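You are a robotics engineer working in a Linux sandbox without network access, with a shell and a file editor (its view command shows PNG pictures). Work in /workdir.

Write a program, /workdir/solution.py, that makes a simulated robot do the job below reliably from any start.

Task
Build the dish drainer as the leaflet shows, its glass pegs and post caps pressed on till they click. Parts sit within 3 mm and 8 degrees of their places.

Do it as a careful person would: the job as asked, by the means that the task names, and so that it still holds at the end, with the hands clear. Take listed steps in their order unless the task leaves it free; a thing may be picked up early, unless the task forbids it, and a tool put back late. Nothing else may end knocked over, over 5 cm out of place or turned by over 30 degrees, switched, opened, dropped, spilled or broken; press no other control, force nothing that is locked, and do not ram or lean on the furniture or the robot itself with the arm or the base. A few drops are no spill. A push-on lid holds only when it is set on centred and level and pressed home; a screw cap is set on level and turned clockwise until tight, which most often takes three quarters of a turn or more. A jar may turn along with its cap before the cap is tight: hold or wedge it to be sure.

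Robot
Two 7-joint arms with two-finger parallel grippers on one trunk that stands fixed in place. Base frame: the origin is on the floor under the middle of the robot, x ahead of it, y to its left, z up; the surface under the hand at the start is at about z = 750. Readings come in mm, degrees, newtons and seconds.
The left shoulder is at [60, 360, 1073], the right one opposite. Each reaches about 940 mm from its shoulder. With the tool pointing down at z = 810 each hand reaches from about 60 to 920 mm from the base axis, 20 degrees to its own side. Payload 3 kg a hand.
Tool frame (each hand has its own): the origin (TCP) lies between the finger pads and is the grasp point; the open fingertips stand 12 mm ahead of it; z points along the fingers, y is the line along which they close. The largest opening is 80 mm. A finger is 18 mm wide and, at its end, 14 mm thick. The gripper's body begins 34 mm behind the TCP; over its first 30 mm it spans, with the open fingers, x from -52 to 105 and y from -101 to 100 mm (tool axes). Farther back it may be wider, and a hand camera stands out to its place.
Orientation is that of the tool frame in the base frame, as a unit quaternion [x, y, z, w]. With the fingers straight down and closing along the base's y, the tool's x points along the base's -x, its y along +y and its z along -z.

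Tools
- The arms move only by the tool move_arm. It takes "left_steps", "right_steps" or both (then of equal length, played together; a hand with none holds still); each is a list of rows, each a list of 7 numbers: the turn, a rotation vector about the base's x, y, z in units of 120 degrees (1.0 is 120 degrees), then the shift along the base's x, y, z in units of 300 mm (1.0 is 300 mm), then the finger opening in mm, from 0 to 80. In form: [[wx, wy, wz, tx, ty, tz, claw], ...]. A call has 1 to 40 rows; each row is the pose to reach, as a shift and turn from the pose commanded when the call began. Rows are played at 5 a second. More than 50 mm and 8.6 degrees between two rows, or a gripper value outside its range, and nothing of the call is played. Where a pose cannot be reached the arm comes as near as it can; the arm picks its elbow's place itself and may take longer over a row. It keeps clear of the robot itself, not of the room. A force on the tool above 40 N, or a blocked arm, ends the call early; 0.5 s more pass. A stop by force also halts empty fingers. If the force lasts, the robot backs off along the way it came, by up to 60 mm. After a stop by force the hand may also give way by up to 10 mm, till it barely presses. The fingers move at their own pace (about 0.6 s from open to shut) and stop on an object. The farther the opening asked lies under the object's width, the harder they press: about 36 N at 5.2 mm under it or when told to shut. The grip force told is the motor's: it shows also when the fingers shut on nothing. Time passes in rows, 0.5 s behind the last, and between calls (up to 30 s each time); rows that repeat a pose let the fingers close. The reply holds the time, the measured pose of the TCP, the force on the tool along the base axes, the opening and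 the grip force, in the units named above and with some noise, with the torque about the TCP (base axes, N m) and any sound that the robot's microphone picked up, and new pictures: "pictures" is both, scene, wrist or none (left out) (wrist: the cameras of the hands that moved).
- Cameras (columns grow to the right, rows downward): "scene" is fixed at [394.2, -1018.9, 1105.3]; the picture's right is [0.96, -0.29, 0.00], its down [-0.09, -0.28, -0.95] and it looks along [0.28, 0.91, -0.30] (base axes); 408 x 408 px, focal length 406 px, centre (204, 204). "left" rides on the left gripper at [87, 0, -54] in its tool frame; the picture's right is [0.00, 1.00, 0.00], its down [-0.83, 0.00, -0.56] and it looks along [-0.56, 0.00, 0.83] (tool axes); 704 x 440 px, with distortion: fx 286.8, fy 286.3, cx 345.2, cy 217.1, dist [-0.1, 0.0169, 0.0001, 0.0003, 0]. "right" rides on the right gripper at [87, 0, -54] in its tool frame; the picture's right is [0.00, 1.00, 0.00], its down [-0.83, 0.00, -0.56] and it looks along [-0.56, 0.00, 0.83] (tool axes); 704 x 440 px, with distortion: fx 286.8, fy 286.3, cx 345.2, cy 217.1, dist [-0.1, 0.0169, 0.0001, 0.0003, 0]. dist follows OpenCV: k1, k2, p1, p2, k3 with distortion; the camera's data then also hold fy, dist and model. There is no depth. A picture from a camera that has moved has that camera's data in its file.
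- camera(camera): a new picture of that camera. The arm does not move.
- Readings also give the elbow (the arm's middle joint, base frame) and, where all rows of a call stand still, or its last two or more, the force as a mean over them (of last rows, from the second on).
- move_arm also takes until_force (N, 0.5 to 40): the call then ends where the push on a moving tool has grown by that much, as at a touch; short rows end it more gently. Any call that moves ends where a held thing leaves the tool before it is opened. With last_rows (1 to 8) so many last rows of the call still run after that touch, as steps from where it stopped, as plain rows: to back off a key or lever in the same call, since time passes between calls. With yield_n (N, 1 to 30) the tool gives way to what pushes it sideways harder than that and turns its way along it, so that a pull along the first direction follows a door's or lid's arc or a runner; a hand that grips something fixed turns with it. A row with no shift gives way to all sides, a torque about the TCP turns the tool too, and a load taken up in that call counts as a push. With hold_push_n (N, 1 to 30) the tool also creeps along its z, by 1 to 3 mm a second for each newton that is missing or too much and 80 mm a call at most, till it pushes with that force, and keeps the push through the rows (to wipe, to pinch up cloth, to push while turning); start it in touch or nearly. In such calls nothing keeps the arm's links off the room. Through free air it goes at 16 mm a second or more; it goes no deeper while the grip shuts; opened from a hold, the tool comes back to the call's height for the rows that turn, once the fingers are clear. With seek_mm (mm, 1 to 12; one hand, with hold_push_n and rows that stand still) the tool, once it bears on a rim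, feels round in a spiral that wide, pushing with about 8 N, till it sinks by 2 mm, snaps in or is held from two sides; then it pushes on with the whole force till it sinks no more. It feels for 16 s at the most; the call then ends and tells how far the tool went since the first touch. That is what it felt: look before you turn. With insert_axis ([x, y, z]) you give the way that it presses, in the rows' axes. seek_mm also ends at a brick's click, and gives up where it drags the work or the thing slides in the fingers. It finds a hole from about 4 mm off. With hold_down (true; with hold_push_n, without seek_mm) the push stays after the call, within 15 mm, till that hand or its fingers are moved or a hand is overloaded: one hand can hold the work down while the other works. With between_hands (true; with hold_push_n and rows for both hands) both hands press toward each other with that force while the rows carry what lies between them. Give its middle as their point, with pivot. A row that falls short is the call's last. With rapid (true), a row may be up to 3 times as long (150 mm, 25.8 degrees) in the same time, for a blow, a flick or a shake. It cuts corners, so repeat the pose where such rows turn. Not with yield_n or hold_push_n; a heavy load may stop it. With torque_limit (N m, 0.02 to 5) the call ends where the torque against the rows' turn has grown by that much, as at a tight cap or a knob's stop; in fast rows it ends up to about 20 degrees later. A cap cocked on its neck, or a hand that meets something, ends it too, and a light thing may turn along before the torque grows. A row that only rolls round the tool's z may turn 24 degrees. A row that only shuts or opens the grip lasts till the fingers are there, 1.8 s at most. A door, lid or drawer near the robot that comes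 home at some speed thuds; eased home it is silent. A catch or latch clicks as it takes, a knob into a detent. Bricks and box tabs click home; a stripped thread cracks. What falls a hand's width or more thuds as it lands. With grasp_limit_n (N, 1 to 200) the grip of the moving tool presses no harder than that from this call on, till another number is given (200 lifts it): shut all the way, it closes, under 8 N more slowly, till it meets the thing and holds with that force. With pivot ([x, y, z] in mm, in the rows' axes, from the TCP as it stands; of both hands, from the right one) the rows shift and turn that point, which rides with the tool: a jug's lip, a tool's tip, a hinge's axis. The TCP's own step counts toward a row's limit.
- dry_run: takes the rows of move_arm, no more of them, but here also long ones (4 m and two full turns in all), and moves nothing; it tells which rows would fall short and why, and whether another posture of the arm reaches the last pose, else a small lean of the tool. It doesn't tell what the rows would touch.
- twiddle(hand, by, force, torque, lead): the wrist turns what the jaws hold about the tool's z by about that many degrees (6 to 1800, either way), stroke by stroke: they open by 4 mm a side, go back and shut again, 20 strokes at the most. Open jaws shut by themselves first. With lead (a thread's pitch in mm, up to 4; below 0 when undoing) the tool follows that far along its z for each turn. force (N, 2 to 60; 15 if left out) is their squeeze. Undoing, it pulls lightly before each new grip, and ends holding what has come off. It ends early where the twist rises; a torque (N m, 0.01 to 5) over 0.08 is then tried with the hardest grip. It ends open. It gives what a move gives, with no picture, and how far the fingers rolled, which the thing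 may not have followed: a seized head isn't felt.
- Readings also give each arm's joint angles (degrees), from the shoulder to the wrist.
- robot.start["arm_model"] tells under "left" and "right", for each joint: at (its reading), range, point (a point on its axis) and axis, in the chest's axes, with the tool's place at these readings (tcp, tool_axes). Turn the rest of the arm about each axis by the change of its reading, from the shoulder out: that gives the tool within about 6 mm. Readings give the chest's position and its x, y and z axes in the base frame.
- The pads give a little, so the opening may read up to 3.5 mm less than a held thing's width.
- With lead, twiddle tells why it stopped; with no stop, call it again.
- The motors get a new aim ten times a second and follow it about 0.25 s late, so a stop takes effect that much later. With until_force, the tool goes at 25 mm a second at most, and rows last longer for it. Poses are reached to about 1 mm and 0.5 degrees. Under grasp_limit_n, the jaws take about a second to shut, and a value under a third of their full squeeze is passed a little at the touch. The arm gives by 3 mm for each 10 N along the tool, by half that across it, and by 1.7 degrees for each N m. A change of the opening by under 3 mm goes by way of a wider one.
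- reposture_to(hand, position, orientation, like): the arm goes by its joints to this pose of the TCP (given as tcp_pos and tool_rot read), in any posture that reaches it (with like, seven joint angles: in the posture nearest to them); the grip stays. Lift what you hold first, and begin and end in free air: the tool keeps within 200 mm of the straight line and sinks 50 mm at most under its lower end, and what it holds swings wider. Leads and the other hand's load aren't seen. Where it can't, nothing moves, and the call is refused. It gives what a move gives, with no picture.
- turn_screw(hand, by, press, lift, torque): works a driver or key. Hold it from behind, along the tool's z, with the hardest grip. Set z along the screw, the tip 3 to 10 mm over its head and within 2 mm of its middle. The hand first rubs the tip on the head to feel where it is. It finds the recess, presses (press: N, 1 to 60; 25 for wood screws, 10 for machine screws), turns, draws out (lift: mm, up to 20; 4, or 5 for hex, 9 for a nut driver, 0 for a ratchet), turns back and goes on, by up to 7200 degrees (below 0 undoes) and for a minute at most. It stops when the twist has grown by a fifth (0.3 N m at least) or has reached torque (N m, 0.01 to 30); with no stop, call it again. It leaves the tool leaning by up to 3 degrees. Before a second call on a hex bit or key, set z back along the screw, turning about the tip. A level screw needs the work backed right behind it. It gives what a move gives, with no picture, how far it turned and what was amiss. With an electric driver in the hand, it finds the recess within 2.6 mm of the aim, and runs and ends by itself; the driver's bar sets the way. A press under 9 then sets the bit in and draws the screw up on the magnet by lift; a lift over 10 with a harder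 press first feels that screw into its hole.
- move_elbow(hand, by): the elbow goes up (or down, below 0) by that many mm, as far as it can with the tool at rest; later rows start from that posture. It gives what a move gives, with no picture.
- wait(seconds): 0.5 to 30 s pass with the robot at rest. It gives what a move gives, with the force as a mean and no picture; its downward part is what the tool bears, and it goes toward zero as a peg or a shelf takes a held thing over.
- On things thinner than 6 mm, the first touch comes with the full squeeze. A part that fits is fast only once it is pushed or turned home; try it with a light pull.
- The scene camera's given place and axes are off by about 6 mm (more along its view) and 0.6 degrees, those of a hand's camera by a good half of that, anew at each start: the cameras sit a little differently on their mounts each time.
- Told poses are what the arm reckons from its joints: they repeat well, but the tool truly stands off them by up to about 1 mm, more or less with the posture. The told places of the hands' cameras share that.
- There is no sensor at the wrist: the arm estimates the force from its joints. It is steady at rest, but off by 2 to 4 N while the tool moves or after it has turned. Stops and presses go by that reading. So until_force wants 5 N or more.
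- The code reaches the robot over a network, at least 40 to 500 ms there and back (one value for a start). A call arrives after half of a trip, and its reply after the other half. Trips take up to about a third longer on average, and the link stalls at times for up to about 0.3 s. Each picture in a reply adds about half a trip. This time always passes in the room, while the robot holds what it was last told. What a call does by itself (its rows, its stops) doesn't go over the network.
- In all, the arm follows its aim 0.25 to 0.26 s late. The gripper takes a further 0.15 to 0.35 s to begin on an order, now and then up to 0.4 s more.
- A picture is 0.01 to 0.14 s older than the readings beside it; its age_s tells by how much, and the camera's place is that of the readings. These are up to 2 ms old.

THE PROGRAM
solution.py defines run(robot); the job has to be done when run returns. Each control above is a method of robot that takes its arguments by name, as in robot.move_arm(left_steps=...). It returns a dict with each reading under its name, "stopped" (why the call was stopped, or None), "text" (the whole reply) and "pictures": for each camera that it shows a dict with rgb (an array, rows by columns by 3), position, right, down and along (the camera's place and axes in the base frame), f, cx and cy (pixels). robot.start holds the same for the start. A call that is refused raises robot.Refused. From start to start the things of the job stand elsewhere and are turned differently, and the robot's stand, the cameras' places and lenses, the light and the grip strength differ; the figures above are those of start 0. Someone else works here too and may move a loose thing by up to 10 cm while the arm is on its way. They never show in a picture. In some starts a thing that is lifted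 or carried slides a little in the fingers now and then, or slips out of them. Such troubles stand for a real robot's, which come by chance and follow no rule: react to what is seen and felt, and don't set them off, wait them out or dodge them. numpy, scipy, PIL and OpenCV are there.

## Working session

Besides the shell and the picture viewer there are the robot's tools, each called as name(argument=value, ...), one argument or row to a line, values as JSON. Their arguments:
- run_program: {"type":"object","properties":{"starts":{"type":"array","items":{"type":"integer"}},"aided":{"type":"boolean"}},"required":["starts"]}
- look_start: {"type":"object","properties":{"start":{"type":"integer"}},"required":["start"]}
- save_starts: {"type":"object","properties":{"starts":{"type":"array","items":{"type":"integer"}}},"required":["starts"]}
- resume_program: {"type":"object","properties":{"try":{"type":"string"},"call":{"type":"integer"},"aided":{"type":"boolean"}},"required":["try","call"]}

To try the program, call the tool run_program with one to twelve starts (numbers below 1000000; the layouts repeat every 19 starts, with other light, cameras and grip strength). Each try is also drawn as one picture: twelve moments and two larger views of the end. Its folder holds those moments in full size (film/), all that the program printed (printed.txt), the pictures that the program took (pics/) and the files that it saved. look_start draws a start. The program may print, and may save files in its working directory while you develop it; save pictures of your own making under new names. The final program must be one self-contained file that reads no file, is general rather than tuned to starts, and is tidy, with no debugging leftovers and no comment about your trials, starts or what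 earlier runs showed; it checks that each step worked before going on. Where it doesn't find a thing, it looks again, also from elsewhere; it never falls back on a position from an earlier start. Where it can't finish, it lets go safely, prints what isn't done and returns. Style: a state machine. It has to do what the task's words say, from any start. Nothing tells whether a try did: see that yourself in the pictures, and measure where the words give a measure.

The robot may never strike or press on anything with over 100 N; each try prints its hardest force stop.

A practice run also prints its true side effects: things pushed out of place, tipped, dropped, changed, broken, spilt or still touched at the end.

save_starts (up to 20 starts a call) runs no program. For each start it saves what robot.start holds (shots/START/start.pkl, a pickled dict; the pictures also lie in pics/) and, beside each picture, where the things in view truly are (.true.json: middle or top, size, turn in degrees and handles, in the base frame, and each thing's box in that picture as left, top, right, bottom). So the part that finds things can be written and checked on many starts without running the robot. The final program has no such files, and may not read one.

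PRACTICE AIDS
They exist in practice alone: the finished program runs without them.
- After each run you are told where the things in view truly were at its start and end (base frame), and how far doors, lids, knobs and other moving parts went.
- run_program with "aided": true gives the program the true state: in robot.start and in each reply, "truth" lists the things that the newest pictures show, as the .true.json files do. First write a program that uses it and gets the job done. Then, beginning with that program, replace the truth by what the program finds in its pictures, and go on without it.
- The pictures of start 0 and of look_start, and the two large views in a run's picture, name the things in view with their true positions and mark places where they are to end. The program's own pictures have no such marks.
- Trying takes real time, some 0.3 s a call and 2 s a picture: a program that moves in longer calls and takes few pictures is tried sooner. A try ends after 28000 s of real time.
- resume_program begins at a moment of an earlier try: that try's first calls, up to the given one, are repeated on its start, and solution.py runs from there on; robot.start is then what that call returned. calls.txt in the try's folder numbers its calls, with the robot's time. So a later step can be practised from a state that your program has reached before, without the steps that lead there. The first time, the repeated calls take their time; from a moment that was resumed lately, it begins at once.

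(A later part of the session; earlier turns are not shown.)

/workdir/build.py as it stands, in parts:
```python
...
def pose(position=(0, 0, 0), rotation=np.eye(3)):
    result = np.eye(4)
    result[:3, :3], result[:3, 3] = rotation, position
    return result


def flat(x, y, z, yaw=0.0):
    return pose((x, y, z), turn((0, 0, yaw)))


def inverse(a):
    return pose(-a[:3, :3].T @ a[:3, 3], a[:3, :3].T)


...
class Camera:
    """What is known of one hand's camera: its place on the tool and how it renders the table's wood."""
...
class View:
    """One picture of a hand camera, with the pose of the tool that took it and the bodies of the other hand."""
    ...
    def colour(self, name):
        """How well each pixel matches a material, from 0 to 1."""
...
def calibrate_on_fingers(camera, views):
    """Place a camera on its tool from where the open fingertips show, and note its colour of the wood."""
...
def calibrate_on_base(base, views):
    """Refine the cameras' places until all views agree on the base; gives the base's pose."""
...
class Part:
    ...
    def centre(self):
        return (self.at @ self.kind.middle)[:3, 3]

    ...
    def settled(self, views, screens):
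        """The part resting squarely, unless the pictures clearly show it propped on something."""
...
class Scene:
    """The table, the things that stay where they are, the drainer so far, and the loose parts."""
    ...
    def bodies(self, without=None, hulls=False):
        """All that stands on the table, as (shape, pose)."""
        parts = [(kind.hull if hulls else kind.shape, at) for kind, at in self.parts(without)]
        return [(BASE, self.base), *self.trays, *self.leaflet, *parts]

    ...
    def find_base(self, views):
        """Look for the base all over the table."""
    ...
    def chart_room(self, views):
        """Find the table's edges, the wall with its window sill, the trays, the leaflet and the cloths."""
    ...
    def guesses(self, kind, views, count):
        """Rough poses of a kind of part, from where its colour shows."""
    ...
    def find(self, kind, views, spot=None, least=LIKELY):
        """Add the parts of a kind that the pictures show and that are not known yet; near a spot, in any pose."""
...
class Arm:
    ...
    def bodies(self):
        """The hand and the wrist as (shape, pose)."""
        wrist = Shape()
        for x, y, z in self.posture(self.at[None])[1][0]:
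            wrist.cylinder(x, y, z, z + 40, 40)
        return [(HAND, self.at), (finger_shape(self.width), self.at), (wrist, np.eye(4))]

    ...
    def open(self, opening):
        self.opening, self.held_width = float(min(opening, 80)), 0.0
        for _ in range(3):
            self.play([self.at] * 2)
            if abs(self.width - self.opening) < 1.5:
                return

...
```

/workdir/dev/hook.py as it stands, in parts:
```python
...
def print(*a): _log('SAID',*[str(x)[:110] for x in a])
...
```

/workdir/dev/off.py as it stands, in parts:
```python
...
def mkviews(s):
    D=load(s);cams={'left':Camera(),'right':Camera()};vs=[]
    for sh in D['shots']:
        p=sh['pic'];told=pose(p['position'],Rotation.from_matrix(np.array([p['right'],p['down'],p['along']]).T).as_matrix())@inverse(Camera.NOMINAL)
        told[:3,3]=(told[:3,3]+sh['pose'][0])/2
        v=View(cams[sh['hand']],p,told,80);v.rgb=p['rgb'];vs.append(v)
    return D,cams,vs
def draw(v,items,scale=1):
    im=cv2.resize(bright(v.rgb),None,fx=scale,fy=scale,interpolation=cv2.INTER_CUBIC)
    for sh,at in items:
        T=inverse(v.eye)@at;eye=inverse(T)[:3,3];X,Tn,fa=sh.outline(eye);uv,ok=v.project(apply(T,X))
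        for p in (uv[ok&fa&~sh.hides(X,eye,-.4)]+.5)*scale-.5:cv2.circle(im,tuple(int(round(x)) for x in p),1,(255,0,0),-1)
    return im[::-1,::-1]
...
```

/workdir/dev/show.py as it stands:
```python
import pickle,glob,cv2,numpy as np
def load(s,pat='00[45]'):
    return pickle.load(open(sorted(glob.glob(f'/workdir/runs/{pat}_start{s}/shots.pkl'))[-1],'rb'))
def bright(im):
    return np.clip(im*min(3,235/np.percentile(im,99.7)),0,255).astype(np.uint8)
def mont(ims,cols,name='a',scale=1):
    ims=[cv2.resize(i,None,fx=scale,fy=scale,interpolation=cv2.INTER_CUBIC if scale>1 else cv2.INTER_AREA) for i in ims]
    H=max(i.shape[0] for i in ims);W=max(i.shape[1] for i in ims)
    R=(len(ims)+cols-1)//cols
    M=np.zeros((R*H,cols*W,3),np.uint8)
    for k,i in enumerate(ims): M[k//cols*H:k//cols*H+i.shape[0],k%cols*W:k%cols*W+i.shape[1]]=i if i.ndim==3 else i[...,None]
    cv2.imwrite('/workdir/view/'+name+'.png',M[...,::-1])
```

```bash
cd /workdir/dev && export OMP_NUM_THREADS=1 && df -h /workdir | tail -1; cat > t.py <<'E'
from off import *
import json
fs=sorted(glob.glob('../runs/015_start109/pics/*.json'))[3:11];cams={h:Camera() for h in('left','right')};vs=[];sh=[]
for f in fs:
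    p=json.load(open(f));p['rgb']=cv2.imread(f[:-4]+'png')[...,::-1];h=f.split('_')[-1][:-5]
    told=pose(p['position'],Rotation.from_matrix(np.array([p['right'],p['down'],p['along']]).T).as_matrix())@inverse(Camera.NOMINAL)
    v=View(cams[h],p,told,80);v.rgb=p['rgb'];vs.append(v);sh.append(dict(pic=dict(p,rgb=cv2.imencode('.png',p['rgb'])[1]),hand=h,tool=told,w=80))
pickle.dump(sh,open('cache/s109.pkl','wb'))
for h,c in cams.items():calibrate_on_fingers(c,[v for v in vs if v.camera is c])
sc=Scene();sc.find_base(vs);sc.base=calibrate_on_base(sc.base,vs);sc.chart_room(vs)
for k in (HOOP,POST,PEG,LONG_RAIL,SHORT_RAIL,CUP):sc.find(k,vs)
print([(p.centre.round().tolist(),round(p.tilt),round(float(p.merit),2)) for p in sorted(sc.tried,key=lambda p:-p.merit)[:6]])
sc.loose=[p for p in sc.loose if p.kind is not CUP]
print([Part(CUP,a).centre.round().tolist() for a in sc.guesses(CUP,vs,3)],Part(CUP,flat(570,474,750)).settled(vs,sc.bodies()).merit,cams['left'].wood)
mont([draw(vs[3],[]),(255*vs[3].colour('cream')).astype(np.uint8)[::-1,::-1]],2,scale=.8)
E
python t.py
```

```text
/dev/vda        252G  5.9G   76G   8% /
[([648.0, 246.0, 768.0], 90, 0.61), ([692.0, 236.0, 768.0], 97, 0.57), ([691.0, 263.0, 796.0], 180, 0.54), ([732.0, 252.0, 802.0], 96, 0.43), ([734.0, 238.0, 800.0], 101, 0.41), ([710.0, 244.0, 801.0], 131, 0.36)]
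[[475.0, 572.0, 819.0], [735.0, 572.0, 794.0], [688.0, 265.0, 802.0], [575.0, 488.0, 777.0], [575.0, 487.0, 777.0], [638.0, 242.0, 785.0], [638.0, 242.0, 785.0], [685.0, 248.0, 785.0], [685.0, 248.0, 785.0], [475.0, 572.0, 819.0], [735.0, 572.0, 794.0], [688.0, 265.0, 802.0]] 0.7906272169849158 [ 0.2  -0.32]
```

View /workdir/view/a.png

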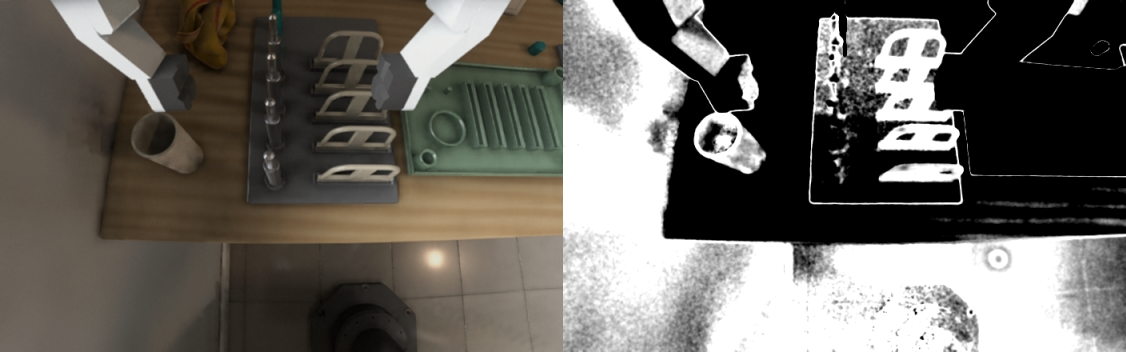

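```bash
cd /workdir && wc -l src/*.py dev/*.py && cat mk.sh && cat dev/hook.py
```

```text
    97 src/a_geometry.py
   169 src/b_shapes.py
   242 src/c_models.py
   401 src/d_vision.py
   337 src/e_scene.py
   206 src/f_arm.py
   392 src/g_plan.py
   476 src/h_job.py
    13 dev/det.py
    45 dev/drops.py
     4 dev/ed.py
    81 dev/exp1.py
    54 dev/exp2.py
    80 dev/hook.py
    47 dev/id_3.py
    58 dev/id_4.py
    68 dev/id_5.py
    33 dev/id_base.py
    36 dev/id_base2.py
    85 dev/ident.py
    21 dev/idl.py
    36 dev/lib0.py
    17 dev/mont.py
    76 dev/off.py
    18 dev/ortho.py
    17 dev/plan.py
    12 dev/show.py
    13 dev/sum.py
    66 dev/survey.py
    15 dev/t.py
    15 dev/tab.py
    11 dev/tr.py
  3241 total
#!/bin/bash
cd /workdir; if [ "$1" = final ]; then cat src/*.py > solution.py; else cat src/*.py dev/hook.py > solution.py; fi; python -m py_compile solution.py


# ---- development only
import pickle,time,traceback,os
np.set_printoptions(precision=1,suppress=True,linewidth=250)
_SH=[];_LOG=open('log.txt','w');_J=[]
def _f(x):
    if isinstance(x,(list,tuple)):return '('+' '.join(map(_f,x))+')'
    if isinstance(x,np.ndarray):return '['+' '.join('%.1f'%v for v in x.ravel())+']'
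    if isinstance(x,(float,np.floating)):return '%.2f'%x
    return str(x)
def _log(*a): _LOG.write(' '.join(map(_f,a))+'\n');_LOG.flush()
def _state(j):
    sc=j.scene;p=j.plan
    return dict(base=sc.base,trays=[a for _,a in sc.trays],leaflet=[a for _,a in sc.leaflet],loose=[(q.kind.name,q.at,q.merit,q.moves) for q in sc.loose],
      fitted=[(k.name,[s is x for x in dict(STEPS)[k]].index(True)) for k,s in sc.fitted],cams={a.side:(a.camera.mount,a.camera.wood) for a in j.arms},
      arms={a.side:(a.at,a.width,a.held_width) for a in j.arms},
      plan=p and dict(arm=p.arm.side,kind=p.part.kind.name,at=p.part.at,grasp=p.grasp,grip=p.grip,goal=p.goal,seat=p.seat,topples=p.topples,width=p.width,opening=p.opening))
_look=Arm.look
def _look2(s,*a):
    v=_look(s,*a);p=dict(s.reply['pictures'][s.side]);p['rgb']=cv2.imencode('.png',np.asarray(p['rgb']))[1]
    _SH.append(dict(tag=_J[0].now,hand=s.side,pic=p,tool=v.tool,w=s.width,truth=s.reply.get('truth'),state=_state(_J[0])));return v
Arm.look=_look2
_take=Arm._take;_N=[0]
def _take2(s,r):
    _N[0]+=1
    if r.get('heard') or (r['stopped'] and 'as much as was asked' not in r['stopped']): _log('   !',s.side,r['clock'],r.get('heard'),(r['stopped'] or '')[:130],r[s.side+'_tcp_pos'],r[s.side+'_gripper_width'])
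    return _take(s,r)
Arm._take=_take2
_TR=open('trace.txt','w');_play=Arm.play
def _play2(s,path,**o):
    try:return _play(s,path,**o)
    finally:
        r=s.reply;_TR.write(' '.join(map(_f,[r['clock'],_J[0].now,s.side[0],len(path),path[-1][:3,3],'err',(s.at-path[-1])[:3,3],turn_of(s.at[:3,:3]@path[-1][:3,:3].T),'F',np.array(s.read('force')),'w',s.width,'q',np.round(s.read('joint angles')).astype(int).tolist(),{k:v for k,v in o.items() if k!='insert_axis'} or '',
          [(k,str(v)[:90]) for k,v in r.items() if k not in s.robot.start and 'allow' not in k and 'mean' not in k and 'so far' not in k] or '']))+'\n');_TR.flush()
Arm.play=_play2
def _wrap(n):
    f=getattr(Job,n)
    def g(j):
        j.now=n;j.note='';j.scene.quality='';t=time.process_time();k=len(_SH);b=j.scene.base;r=None;L=list(j.scene.loose)
        try:
            r=f(j);return r
        finally:
            p=j.plan;x=[]
            if n=='choose' and p:x=['==',p.part.kind.name,p.arm.side,p.cost,p.part.centre,'->',p.goal[:3,3],'tilt',round(p.part.tilt),'seat' if p.seat is not None else 'TOPPLE' if p.topples else 'DOWN%d'%Part(p.part.kind,p.goal).tilt if p.width else 'DRAG','lean',round(float(lean(p.grasp))),round(float(lean(p.goal@p.grip)))]
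            if n in('survey','search','look_round'):x=[(q.kind.name[-4:],q.centre.round().astype(int).tolist(),round(q.tilt),q.merit) for q in j.scene.loose if q not in L and (n!='survey' or q.kind not in PACKED or q.merit<.5 or q.tilt>3)]+['missing',[j.scene.missing(k) for k in KINDS]]
            if b is not None and j.scene.base is not b:x+=['base',j.scene.quality,offset(b,j.scene.base)[[0,1,2,5]]]
            if x or j.note!='':_log(n,'#%d-%d'%(k,len(_SH)-1) if len(_SH)>k else '','t%d'%max(a.reply['clock'] for a in j.arms),'%.0fs'%(time.process_time()-t),j.note,*x)
    setattr(Job,n,g)
for _s in State:
    if _s is not State.DONE:_wrap(_s.name.lower())
_sb=Job.setback
import builtins
def print(*a): _log('SAID',*[str(x)[:110] for x in a])
def _sb2(j,w,s): return _sb(j,w,s)
Job.setback=_sb2
INJECT=dict(hoop=.8,peg=.5,cup=.25,post=.5,long=.3,short=.3,cap=.6)
def _inject(j):
    global SEARCHES,MOST_TRANSFERS
    SEARCHES=1
    rng=np.random.default_rng(int(abs(sum(j.robot.start['left_tcp_pos'])+np.asarray(j.robot.start['pictures']['left']['rgb']).sum())))
    todo={k:int(rng.integers(len(s)))+1 for k,s in STEPS if rng.random()<INJECT.get(k.name.split()[0 if k in RAILS else 1],0)}
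    _log('INJECT',[(k.name,n) for k,n in todo.items()]);skipped=[];carry,finish,seats=Job.carry,Job.finish,Scene.open_seats
    Scene.open_seats=lambda s,k:[] if k in skipped else seats(s,k)
    def carry2(j):
        if j.plan.seat is None or todo.get(j.kind)!=len(j.scene.open_seats(j.kind)):return carry(j)
        del todo[j.kind];a=j.arm;j.now='inject';path=a.path([a.at,*j.route(a,j.over_goal(j.kind.depth+HOVER))],30)
        a.play(path[:int(rng.integers(3,len(path)))]);_log('SAID INJECTED',j.kind.name,j.held[:3,3]);a.open(a.width+6);a.play([a.at]*4);raise Dropped
    def finish2(j):
        due=next((k for k in KINDS if j.scene.open_seats(k)),None)
        if due not in(HOOP,PEG,CUP) or j.plan and j.arm.held_width:return finish(j)
        _log('SAID SKIPPED',due.name);skipped.append(due);j.setbacks=j.dead_ends=j.transfers=0;return State.CHOOSE
    Job.carry,Job.finish=carry2,finish2
def run(robot):
    j=Job(robot);_J.append(j)
    if INJECT:_inject(j)
    try:j.run()
    except Exception:_log(traceback.format_exc());builtins.print(traceback.format_exc()[-300:])
    finally:
        pickle.dump(dict(shots=_SH,ground=j.scene.ground,table=j.scene.table),open('shots.pkl','wb'));builtins.print('cpu %.0f'%time.process_time(),'pics',len(_SH),'fitted',len(j.scene.fitted),'setbacks',j.setbacks)
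```

```bash
cd /workdir && cat src/a_geometry.py src/b_shapes.py src/c_models.py
```

```text
import copy
import itertools
from dataclasses import dataclass, replace
from enum import Enum, auto
from functools import cache, cached_property

import cv2
import numpy as np
from scipy import ndimage
from scipy.optimize import linear_sum_assignment
from scipy.spatial.transform import Rotation

# ---------------------------------------------------------------- poses (4 x 4, mm, degrees)

UP = np.array([0.0, 0.0, 1.0])


def dot(u, v):
    return np.einsum("...i,...i", u, v)


def norm(v):
    return np.sqrt(dot(v, v))


def unit(v):
    return v / (norm(v)[..., None] + 1e-12)


def turn(vector):
    return Rotation.from_rotvec(vector, degrees=True).as_matrix()


def turn_of(matrix):
    return Rotation.from_matrix(matrix).as_rotvec(degrees=True)


def pose(position=(0, 0, 0), rotation=np.eye(3)):
    result = np.eye(4)
    result[:3, :3], result[:3, 3] = rotation, position
    return result


def flat(x, y, z, yaw=0.0):
    return pose((x, y, z), turn((0, 0, yaw)))


def inverse(a):
    return pose(-a[:3, :3].T @ a[:3, 3], a[:3, :3].T)


def apply(a, points):
    return np.asarray(points, float) @ a[:3, :3].T + a[:3, 3]


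def apply_each(poses, points):
    return points @ np.swapaxes(poses[..., :3, :3], -1, -2) + poses[..., None, :3, 3]


def shifted(a, by):
    return pose(a[:3, 3] + by, a[:3, :3])


def nudged(a, six):
    """The pose shifted and turned, in its own axes."""
    return a @ pose(six[:3], turn(six[3:]))


def nudges(sixes):
    steps = np.tile(np.eye(4), (len(sixes), 1, 1))
    steps[:, :3, :3], steps[:, :3, 3] = turn(sixes[:, 3:]), sixes[:, :3]
    return steps


def offset(a, b):
    """The six numbers that nudge a to b."""
    step = inverse(a) @ b
    return np.r_[step[:3, 3], turn_of(step[:3, :3])]


def distance(a, b):
    return norm(a[:3, 3] - b[:3, 3])


def heading(a):
    return np.degrees(np.arctan2(a[1, 0], a[0, 0]))


def angle(u, v):
    return np.degrees(np.arccos(np.clip(unit(u) @ unit(v), -1, 1)))


def swing(u, v):
    """The shortest rotation that takes direction u to direction v."""
    return turn(unit(np.cross(u, v) + [1e-9, 0, 0]) * angle(u, v))


# ---------------------------------------------------------------- shapes

# How the face beside an edge differs from what is seen beyond it, as weights on log red, green, blue.
ANY = (0.0, 0.0, 0.0)
BRIGHTER = (0.58, 0.58, 0.58)
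DARKER = (-0.58, -0.58, -0.58)
GREENER = (-1.6, 1.6, 0.0)
PALER = (0.0, 0.3, 1.2)
BLUER = (-1.6, 0.0, 1.6)


@dataclass
class Solid:
    """A box, or an upright cylinder."""
    centre: np.ndarray
    half: np.ndarray
    is_round: bool = False

    def crossing(self, points, ways, grow):
        """How far along their ways the points enter and leave the solid, grown by so many mm."""
        start, half, ways = points - self.centre, self.half + grow, ways + 1e-9
        first, second = (-half - start) / ways, (half - start) / ways
        enter, leave = np.minimum(first, second).max(-1), np.maximum(first, second).min(-1)
        if self.is_round:
            start, ways = start[..., :2], ways[..., :2]
            square = dot(ways, ways)
            middle = -dot(start, ways) / square
            chord = np.sqrt(np.maximum(middle ** 2 - (dot(start, start) - half[0] ** 2) / square, 0))
            enter, leave = np.maximum(enter, middle - chord), np.minimum(leave, middle + chord)
        return enter, leave

    def skin(self, spacing):
        """Points spread over the surface."""
        axes = [np.linspace(-1, 1, int(2 * half / spacing) + 2 + self.is_round) for half in self.half]
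        grid = np.stack(np.meshgrid(*axes), -1).reshape(-1, 3)
        grid = grid[np.abs(grid).max(1) == 1]
        if self.is_round:
            grid[:, :2] = unit(grid[:, :2]) * np.abs(grid[:, :2]).max(1, keepdims=True)
        return self.centre + grid * self.half


class Shape:
    """A rigid body as edges that a camera sees and as solids that hide things or stand in the way.

    An edge sample holds a point, a tangent with its face on the left, that face's normal, the normal of the face
    that must be turned away for the edge to count (zero: it always counts), a colour cue and, on a rod, a radius.
    """

    def __init__(self, spacing=4.0):
        self.spacing = spacing
        self.edges = np.zeros((0, 16))
        self.solids = []

    def _add(self, points, tangents, face, beyond, cue, radii=0.0):
        rows = np.zeros((len(points), 16))
        for k, column in enumerate((points, unit(tangents), face, beyond, cue)):
            rows[:, 3 * k:3 * k + 3] = column
        rows[:, 15] = radii
        self.edges = np.vstack([self.edges, rows])

    def _steps(self, length, least=1):
        count = max(least, int(round(length / self.spacing)))
        return (np.arange(count) + 0.5) / count

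    def line(self, a, b, cue, face=0.0, beyond=0.0, radii=(0.0, 0.0)):
        along = np.subtract(b, a)
        steps = self._steps(norm(along))
        self._add(a + steps[:, None] * along, along, face, beyond, cue, np.interp(steps, (0, 1), radii))

    def rod(self, a, b, cue, radius_a, radius_b):
        self.line(a, b, cue, radii=(radius_a, radius_b))
        self.line(b, a, cue, radii=(radius_b, radius_a))

    def ring(self, centre, radius, cue, way=1, face=(0, 1), beyond=(0, 0)):
        """A level circle, its face inside (way 1) or outside (way -1); normals as (outward, upward)."""
        angles = 2 * np.pi * self._steps(2 * np.pi * radius, 16)
        out = np.c_[np.cos(angles), np.sin(angles), 0 * angles]
        self._add(centre + radius * out, way * np.cross(UP, out), face[0] * out + face[1] * UP,
                  beyond[0] * out + beyond[1] * UP, cue)

    def rectangle(self, centre, half_x, half_y, cue, way=1):
        corners = centre + np.array([[1, 1, 0], [-1, 1, 0], [-1, -1, 0], [1, -1, 0]])[::way] * [half_x, half_y, 0]
        for k in range(4):
            self.line(corners[k - 1], corners[k], cue, UP)

    def block_outline(self, centre, half, cue):
        faces = np.vstack([np.eye(3), -np.eye(3)])
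        for face, beyond in itertools.product(faces, faces):
            if face @ beyond == 0:
                middle, along = centre + (face + beyond) * half, np.cross(face, beyond) * half
                self.line(middle - along, middle + along, cue, face, beyond)

    def lathe_outline(self, profile, cue):
        """The outline of a convex body of revolution, from (radius, height) pairs going up."""
        profile = np.array(profile, float)
        normals = [(0, -1), *unit(np.diff(profile, axis=0)[:, ::-1] * [1, -1]), (0, 1)]
        for (radius, z), below, above in zip(profile, normals, normals[1:]):
            self.ring((0, 0, z), radius, cue, 1, above, below)
            self.ring((0, 0, z), radius, cue, -1, below, above)
        for (radius_a, a), (radius_b, b) in zip(profile, profile[1:]):
            if b - a > 4 * abs(radius_a - radius_b):
                self.rod((0, 0, a), (0, 0, b), cue, radius_a, radius_b)

    def box(self, x, y, low, high, half_x, half_y):
        self.solids.append(Solid(np.array([x, y, (low + high) / 2]), np.array([half_x, half_y, (high - low) / 2])))

    def cylinder(self, x, y, low, high, radius):
        self.box(x, y, low, high, radius, radius)
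        self.solids[-1].is_round = True

    def join(self, other, at):
        """Take in another shape, turned by whole quarters about z."""
        edges = other.edges.copy()
        edges[:, :12] = (edges[:, :12].reshape(-1, 3) @ at[:3, :3].T).reshape(-1, 12)
        edges[:, :3] += at[:3, 3]
        self.edges = np.vstack([self.edges, edges])
        self.solids += [Solid(apply(at, s.centre), np.abs(at[:3, :3]) @ s.half, s.is_round) for s in other.solids]

    def outline(self, eye):
        """Edge points, tangents and which of them face an eye, all in the shape's own frame."""
        points, tangents, face, beyond, _, radii = np.hsplit(self.edges, range(3, 16, 3))
        toward = eye - points
        facing = (dot(toward, face) >= 0) & (dot(toward, beyond) <= 0)
        if not radii.any():
            return np.broadcast_to(points, toward.shape), tangents, facing
        toward = toward - tangents * dot(toward, tangents)[..., None]
        span = norm(toward)[..., None] + 1e-9
        share, toward = np.minimum(radii / span, 1), toward / span
        points = points + radii * (share * toward + np.sqrt(1 - share ** 2) * np.cross(tangents, toward))
        return points, tangents, facing & (share[..., 0] < 0.7)

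    def hides(self, points, eye, grow):
        """Which of the points lie behind a solid, grown by so many mm."""
        hidden = np.zeros(len(points), bool)
        for solid in self.solids:
            enter, leave = solid.crossing(points, eye - points, grow)
            hidden |= np.minimum(leave, 1) > np.maximum(enter, 0)
        return hidden

    def holds(self, points, grow):
        """Which of the points lie in a solid, grown by so many mm."""
        crossings = [solid.crossing(points, UP, grow) for solid in self.solids]
        return np.any([(enter < 0) & (leave > 0) for enter, leave in crossings], 0)

    def skin(self, spacing):
        return np.concatenate([solid.skin(spacing) for solid in self.solids])

    @cached_property
    def sketch(self):
        """The same shape with fewer edge samples."""
        shape = Shape()
        shape.edges = self.edges[::len(self.edges) // 110 + 1]
        return shape

    @cached_property
    def plain(self):
        """The same shape without colour cues, for any background."""
        shape = Shape()
        shape.join(self, np.eye(4))
        shape.edges[:, 12:15] = ANY
        return shape

    @cached_property
    def bounds(self):
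        """Centre and radius of a ball round the solids."""
        points = self.skin(1000)
        return (points.min(0) + points.max(0)) / 2, norm(np.ptp(points, axis=0)) / 2


# ---------------------------------------------------------------- the kit and the gripper

TABLE = 750.0
PLATE = 8.0                     # thickness of the trays
FLOOR = 10.0                    # thickness of the base's floor
SHOULDER = FLOOR + 85.0         # height at which the posts carry the rails
SOCKETS = [(132, 76), (132, -76), (-132, -76), (-132, 76)]
SLOTS = [-94, -61, -28, 5, 38]
STUDS = [(71.9, -40.7), (105.9, -40.7)]
CUP_SEAT = (88.0, 25.9)


def base_shape():
    shape = Shape(7)
    shape.block_outline((0, 0, 10.4), (149.8, 94.8, 7.4), GREENER)
    shape.box(0, 0, 0, FLOOR, 149, 94)
    for side in (-1, 1):
        shape.box(side * 148.3, 0, 0, 17.8, 1.5, 94.8)
        shape.box(0, side * 93.3, 0, 17.8, 149.8, 1.5)
    for x, y in SOCKETS:
        shape.ring((x, y, 31.2), 12.5, BRIGHTER)
        shape.ring((x, y, 29.8), 8.1, BRIGHTER, -1)
        shape.cylinder(x, y, 0, 29.8, 12.5)
    for x in SLOTS:
        shape.rectangle((x, 0, 23.65), 7.5, 54.9, BRIGHTER)
        shape.rectangle((x, 0, 21.55), 3.2, 50.5, BRIGHTER, -1)
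        shape.box(x, 0, 0, 21.55, 7.5, 54.9)
    for x, y in STUDS:
        shape.ring((x, y, 21.2), 3.2, BRIGHTER)
    shape.ring((*CUP_SEAT, 21.15), 28.55, BRIGHTER)
    shape.ring((*CUP_SEAT, 19.2), 24.6, BRIGHTER, -1)
    return shape


def hoop_shape():
    shape = Shape(5)
    shape.block_outline((0, 0, 9.5), (49.8, 3, 9.5), PALER)
    arch = [(43.5, 0, 22), (39.9, 0, 46), (37, 0, 58), (30, 0, 66.3), (23, 0, 69), (12, 0, 69.8)]
    arch += [(-x, y, z) for x, y, z in arch[::-1]]
    for a, b in zip(arch, arch[1:]):
        shape.rod(a, b, PALER, 3.1, 3.1)
    shape.box(0, 0, 0, 19, 49.8, 3)
    shape.box(0, 0, 19, 68, 9.5, 2.8)
    shape.box(0, 0, 68, 71.5, 24, 2)
    for side in (-1, 1):
        shape.box(side * 40.2, 0, 36, 52, 0.8, 1.5)
        shape.box(side * 33.5, 0, 61, 63, 1, 1.5)
    return shape


def post_shape():
    shape = Shape(4)
    shape.rod((0, 0, 3), (0, 0, 81), ANY, 7.8, 7.8)
    shape.rod((0, 0, 88), (0, 0, 114), ANY, 4.4, 4.4)
    shape.ring((0, 0, 1), 7.7, ANY, -1, (1, 0), (0, -1))
    shape.ring((0, 0, 84.3), 8, BRIGHTER)
    shape.ring((0, 0, 116.3), 4.5, BRIGHTER)
    shape.cylinder(0, 0, 1, 84.3, 7.8)
    shape.cylinder(0, 0, 84.3, 116.3, 4.4)
    return shape


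def peg_shape():
    shape = Shape(3)
    shape.lathe_outline([(7.4, 1), (6.36, 71.9), (3.95, 79.3)], GREENER)
    shape.cylinder(0, 0, 1, 72, 6.4)
    shape.cylinder(0, 0, 72, 79.3, 4)
    return shape


def cap_shape():
    shape = Shape(2)
    shape.lathe_outline([(10.3, 0.3), (10.35, 14), (7.5, 17.2)], GREENER)
    shape.ring((0, 0, 17.2), 7.5, ANY)
    shape.ring((0, 0, 0), 5, DARKER, -1, (0, -1))
    shape.cylinder(0, 0, 0.2, 14, 10.3)
    shape.cylinder(0, 0, 14, 17.2, 7.5)
    return shape


def cup_shape():
    shape = Shape(4)
    shape.rod((0, 0, 1.5), (0, 0, 88), ANY, 24, 27.7)
    shape.spacing = 8
    shape.lathe_outline([(24, 1.5), (27.7, 88)], ANY)
    shape.ring((0, 0, 88), 24.1, BRIGHTER, -1)
    for low, high, radius in ((1.5, 30, 24), (30, 60, 25.2), (60, 80, 26.5), (80, 88, 27.4)):
        shape.cylinder(0, 0, low, high, radius)
    return shape


def rail_shape(hole, cue):
    shape = Shape(7)
    shape.block_outline((0, 0, 5.8), (hole + 13, 11.1, 5.8), cue)
    for side in (-1, 1):
        shape.ring((side * hole, 0, 11.4), 4.9, DARKER)
        shape.line((side * hole, side * 10.8, 11.5), (-side * hole, side * 10.8, 11.5), ANY, (0, side, -0.25))
    shape.box(0, 0, 0, 11.4, hole + 13, 11)
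    return shape


def tray_shape(half_x, half_y, holders=()):
    shape = Shape(10)
    shape.block_outline((0, 0, PLATE / 2), (half_x, half_y, PLATE / 2), BLUER)
    shape.box(0, 0, 0, PLATE, half_x, half_y)
    for x, y, height, holder_x, holder_y in holders:
        shape.box(x, y, 0, PLATE + height, holder_x, holder_y)
    return shape


def leaflet_shape():
    """The sheet, from the middle of its foot up along x."""
    shape = Shape(10)
    shape.rectangle((148, 0, 0), 148, 210, PALER)
    shape.box(148, 0, -2, 0, 148, 210)
    return shape


def fingertip_marks(opening):
    """The edges of the black pads and their white backs, in the tool frame."""
    shape = Shape(1.5)
    for a, b, cue in (((9.08, 8.97, 7), (9.08, 8.97, -6), BRIGHTER), ((9.08, 14.03, -6), (9.08, 14.03, 7), BRIGHTER),
                      ((7, 7.05, -6.48), (-6, 7.05, -6.48), BRIGHTER), ((9.08, 13, 9.63), (9.08, 9.5, 9.63), BRIGHTER),
                      ((9.08, 7, 9.32), (9.08, 2, 9.32), DARKER), ((-6.52, 2, -6.48), (-6.52, 7, -6.48), DARKER)):
        ends = np.add([a, b], (0, opening / 2, 0))
        shape.line(*ends, cue)
        shape.line(*(ends[::-1] * [1, -1, 1]), cue)
    return shape


def finger_shape(opening):
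    shape = Shape()
    for side in (-1, 1):
        shape.box(0, side * (opening / 2 + 7), 9.6, 12, 6.5, 7)
        shape.box(0, side * (opening / 2 + 7), -9, 9.6, 9, 7)
        shape.box(0, side * (opening / 2 + 13), -20, -8, 10, 8)
        shape.box(0, side * (opening / 2 + 16), -38, -20, 11, 12)
    return shape


def hand_shape():
    """The palm, the camera with its bracket, and the wrist."""
    shape = Shape()
    shape.box(0, 0, -70, -36, 21, 101)
    shape.box(0, 0, -125, -70, 30, 108)
    shape.box(-36, 0, -95, -50, 16, 40)
    shape.box(89, 0, -76, -38, 17, 18)
    shape.box(50, 0, -110, -64, 25, 8)
    shape.box(0, 0, -155, -108, 36, 90)
    shape.cylinder(0, 0, -260, -108, 48)
    return shape


UPRIGHT, LYING, INVERTED = (pose(rotation=turn((roll, 0, 0))) for roll in (0, 90, 180))


@dataclass(eq=False)
class Kind:
    """A sort of part. Its frame has the origin under its middle and z up."""
    name: str
    shape: Shape
    colour: str
    size: tuple         # along x, y and z
    postures: tuple     # how it can come to rest
    depth: float        # how far it travels in or on its mate
    topple: float       # how far it may lean when it is let go to lie flat
    clicks: bool = False

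    @property
    def is_round(self):
        return self.size[0] == self.size[1]

    @property
    def trace(self):
        """The colour that it is sought by."""
        return "shine" if self.colour == "steel" else self.colour

    @property
    def middle(self):
        return pose((0, 0, self.size[2] / 2))

    @cached_property
    def hull(self):
        """The room that it takes up."""
        shape = Shape()
        if self.is_round:
            shape.cylinder(0, 0, 0, self.size[2], self.size[0] / 2)
        else:
            shape.box(0, 0, 0, self.size[2], self.size[0] / 2, self.size[1] / 2)
        return shape

    def resting(self, posture, x, y, level, yaw):
        """Its pose when it rests with its middle over a spot."""
        return flat(x, y, level + self.extent(posture)[2] / 2, yaw) @ posture @ inverse(self.middle)

    def slack(self, propped):
        """How far a rough pose may be off, with x along its length."""
        if self.size[0] > 150:
            return 4, 4, 5, 12 * propped, 3, 2
        return 5, 5, 5, 10 * propped, 15 * propped, 15

    def extent(self, posture):
        return np.abs(posture[:3, :3]) @ self.size


HOOP = Kind("plate hoop", hoop_shape(), "cream", (100, 6, 73), (UPRIGHT, LYING), 14, 55)
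PEG = Kind("glass peg", peg_shape(), "teal", (15, 15, 80), (UPRIGHT, LYING), 13, 45, clicks=True)
CUP = Kind("cutlery cup", cup_shape(), "cream", (54, 54, 88), (UPRIGHT, LYING, INVERTED), 12, 0)
POST = Kind("corner post", post_shape(), "steel", (16, 16, 119), (UPRIGHT, LYING), 22, 45)
LONG_RAIL = Kind("long rail", rail_shape(132, GREENER), "green", (290, 22, 12), (UPRIGHT, LYING), 34, 45)
SHORT_RAIL = Kind("short rail", rail_shape(76, PALER), "cream", (178, 22, 12), (UPRIGHT, LYING), 22, 45)
CAP = Kind("post cap", cap_shape(), "teal", (21, 21, 17), (UPRIGHT, LYING, INVERTED), 10, 24, clicks=True)

HAND = hand_shape()
BASE = base_shape()
LEAFLET = leaflet_shape()
LEAFLET_LEAN = pose(rotation=turn((0, -60, 0)))

# The steps of the leaflet in their order, with the places in the base's frame.
STEPS = [
    (HOOP, [flat(x, 0, FLOOR, 90) for x in SLOTS]),
    (PEG, [flat(x, y, FLOOR) for x, y in STUDS]),
    (CUP, [flat(*CUP_SEAT, FLOOR)]),
    (POST, [flat(x, y, FLOOR) for x, y in SOCKETS]),
    (LONG_RAIL, [flat(0, y, SHOULDER) for y in (-76, 76)]),
    (SHORT_RAIL, [flat(x, 0, SHOULDER + 12, 90) for x in (-132, 132)]),
    (CAP, [flat(x, y, SHOULDER + 24) for x, y in SOCKETS]),
]
KINDS = [kind for kind, _ in STEPS]
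RAILS = (LONG_RAIL, SHORT_RAIL)
FRAME = (POST, *RAILS)

# How the upright parts come packed, in the tray's frame.
PACKED = {HOOP: [flat(45 * k - 127.8, -40.4, PLATE, 90) for k in range(5)],
          POST: [flat(52 * k - 129.8, 65.8, PLATE) for k in range(4)],
          PEG: [flat(52 * k + 78.2, 65.8, PLATE) for k in range(2)]}
TRAY = tray_shape(159, 104, [(*at[:2, 3], 12, 7, 54) for at in PACKED[HOOP]]
                  + [(*at[:2, 3], 12, 10, 10) for at in PACKED[POST]])
RAIL_TRAY = tray_shape(159, 104, [(x, y, 10, 7, 15) for x in (-80, 80) for y in (30, 82)]
                       + [(x, y, 10, 7, 16) for x in (-110, -10) for y in (-81, -29)])
```

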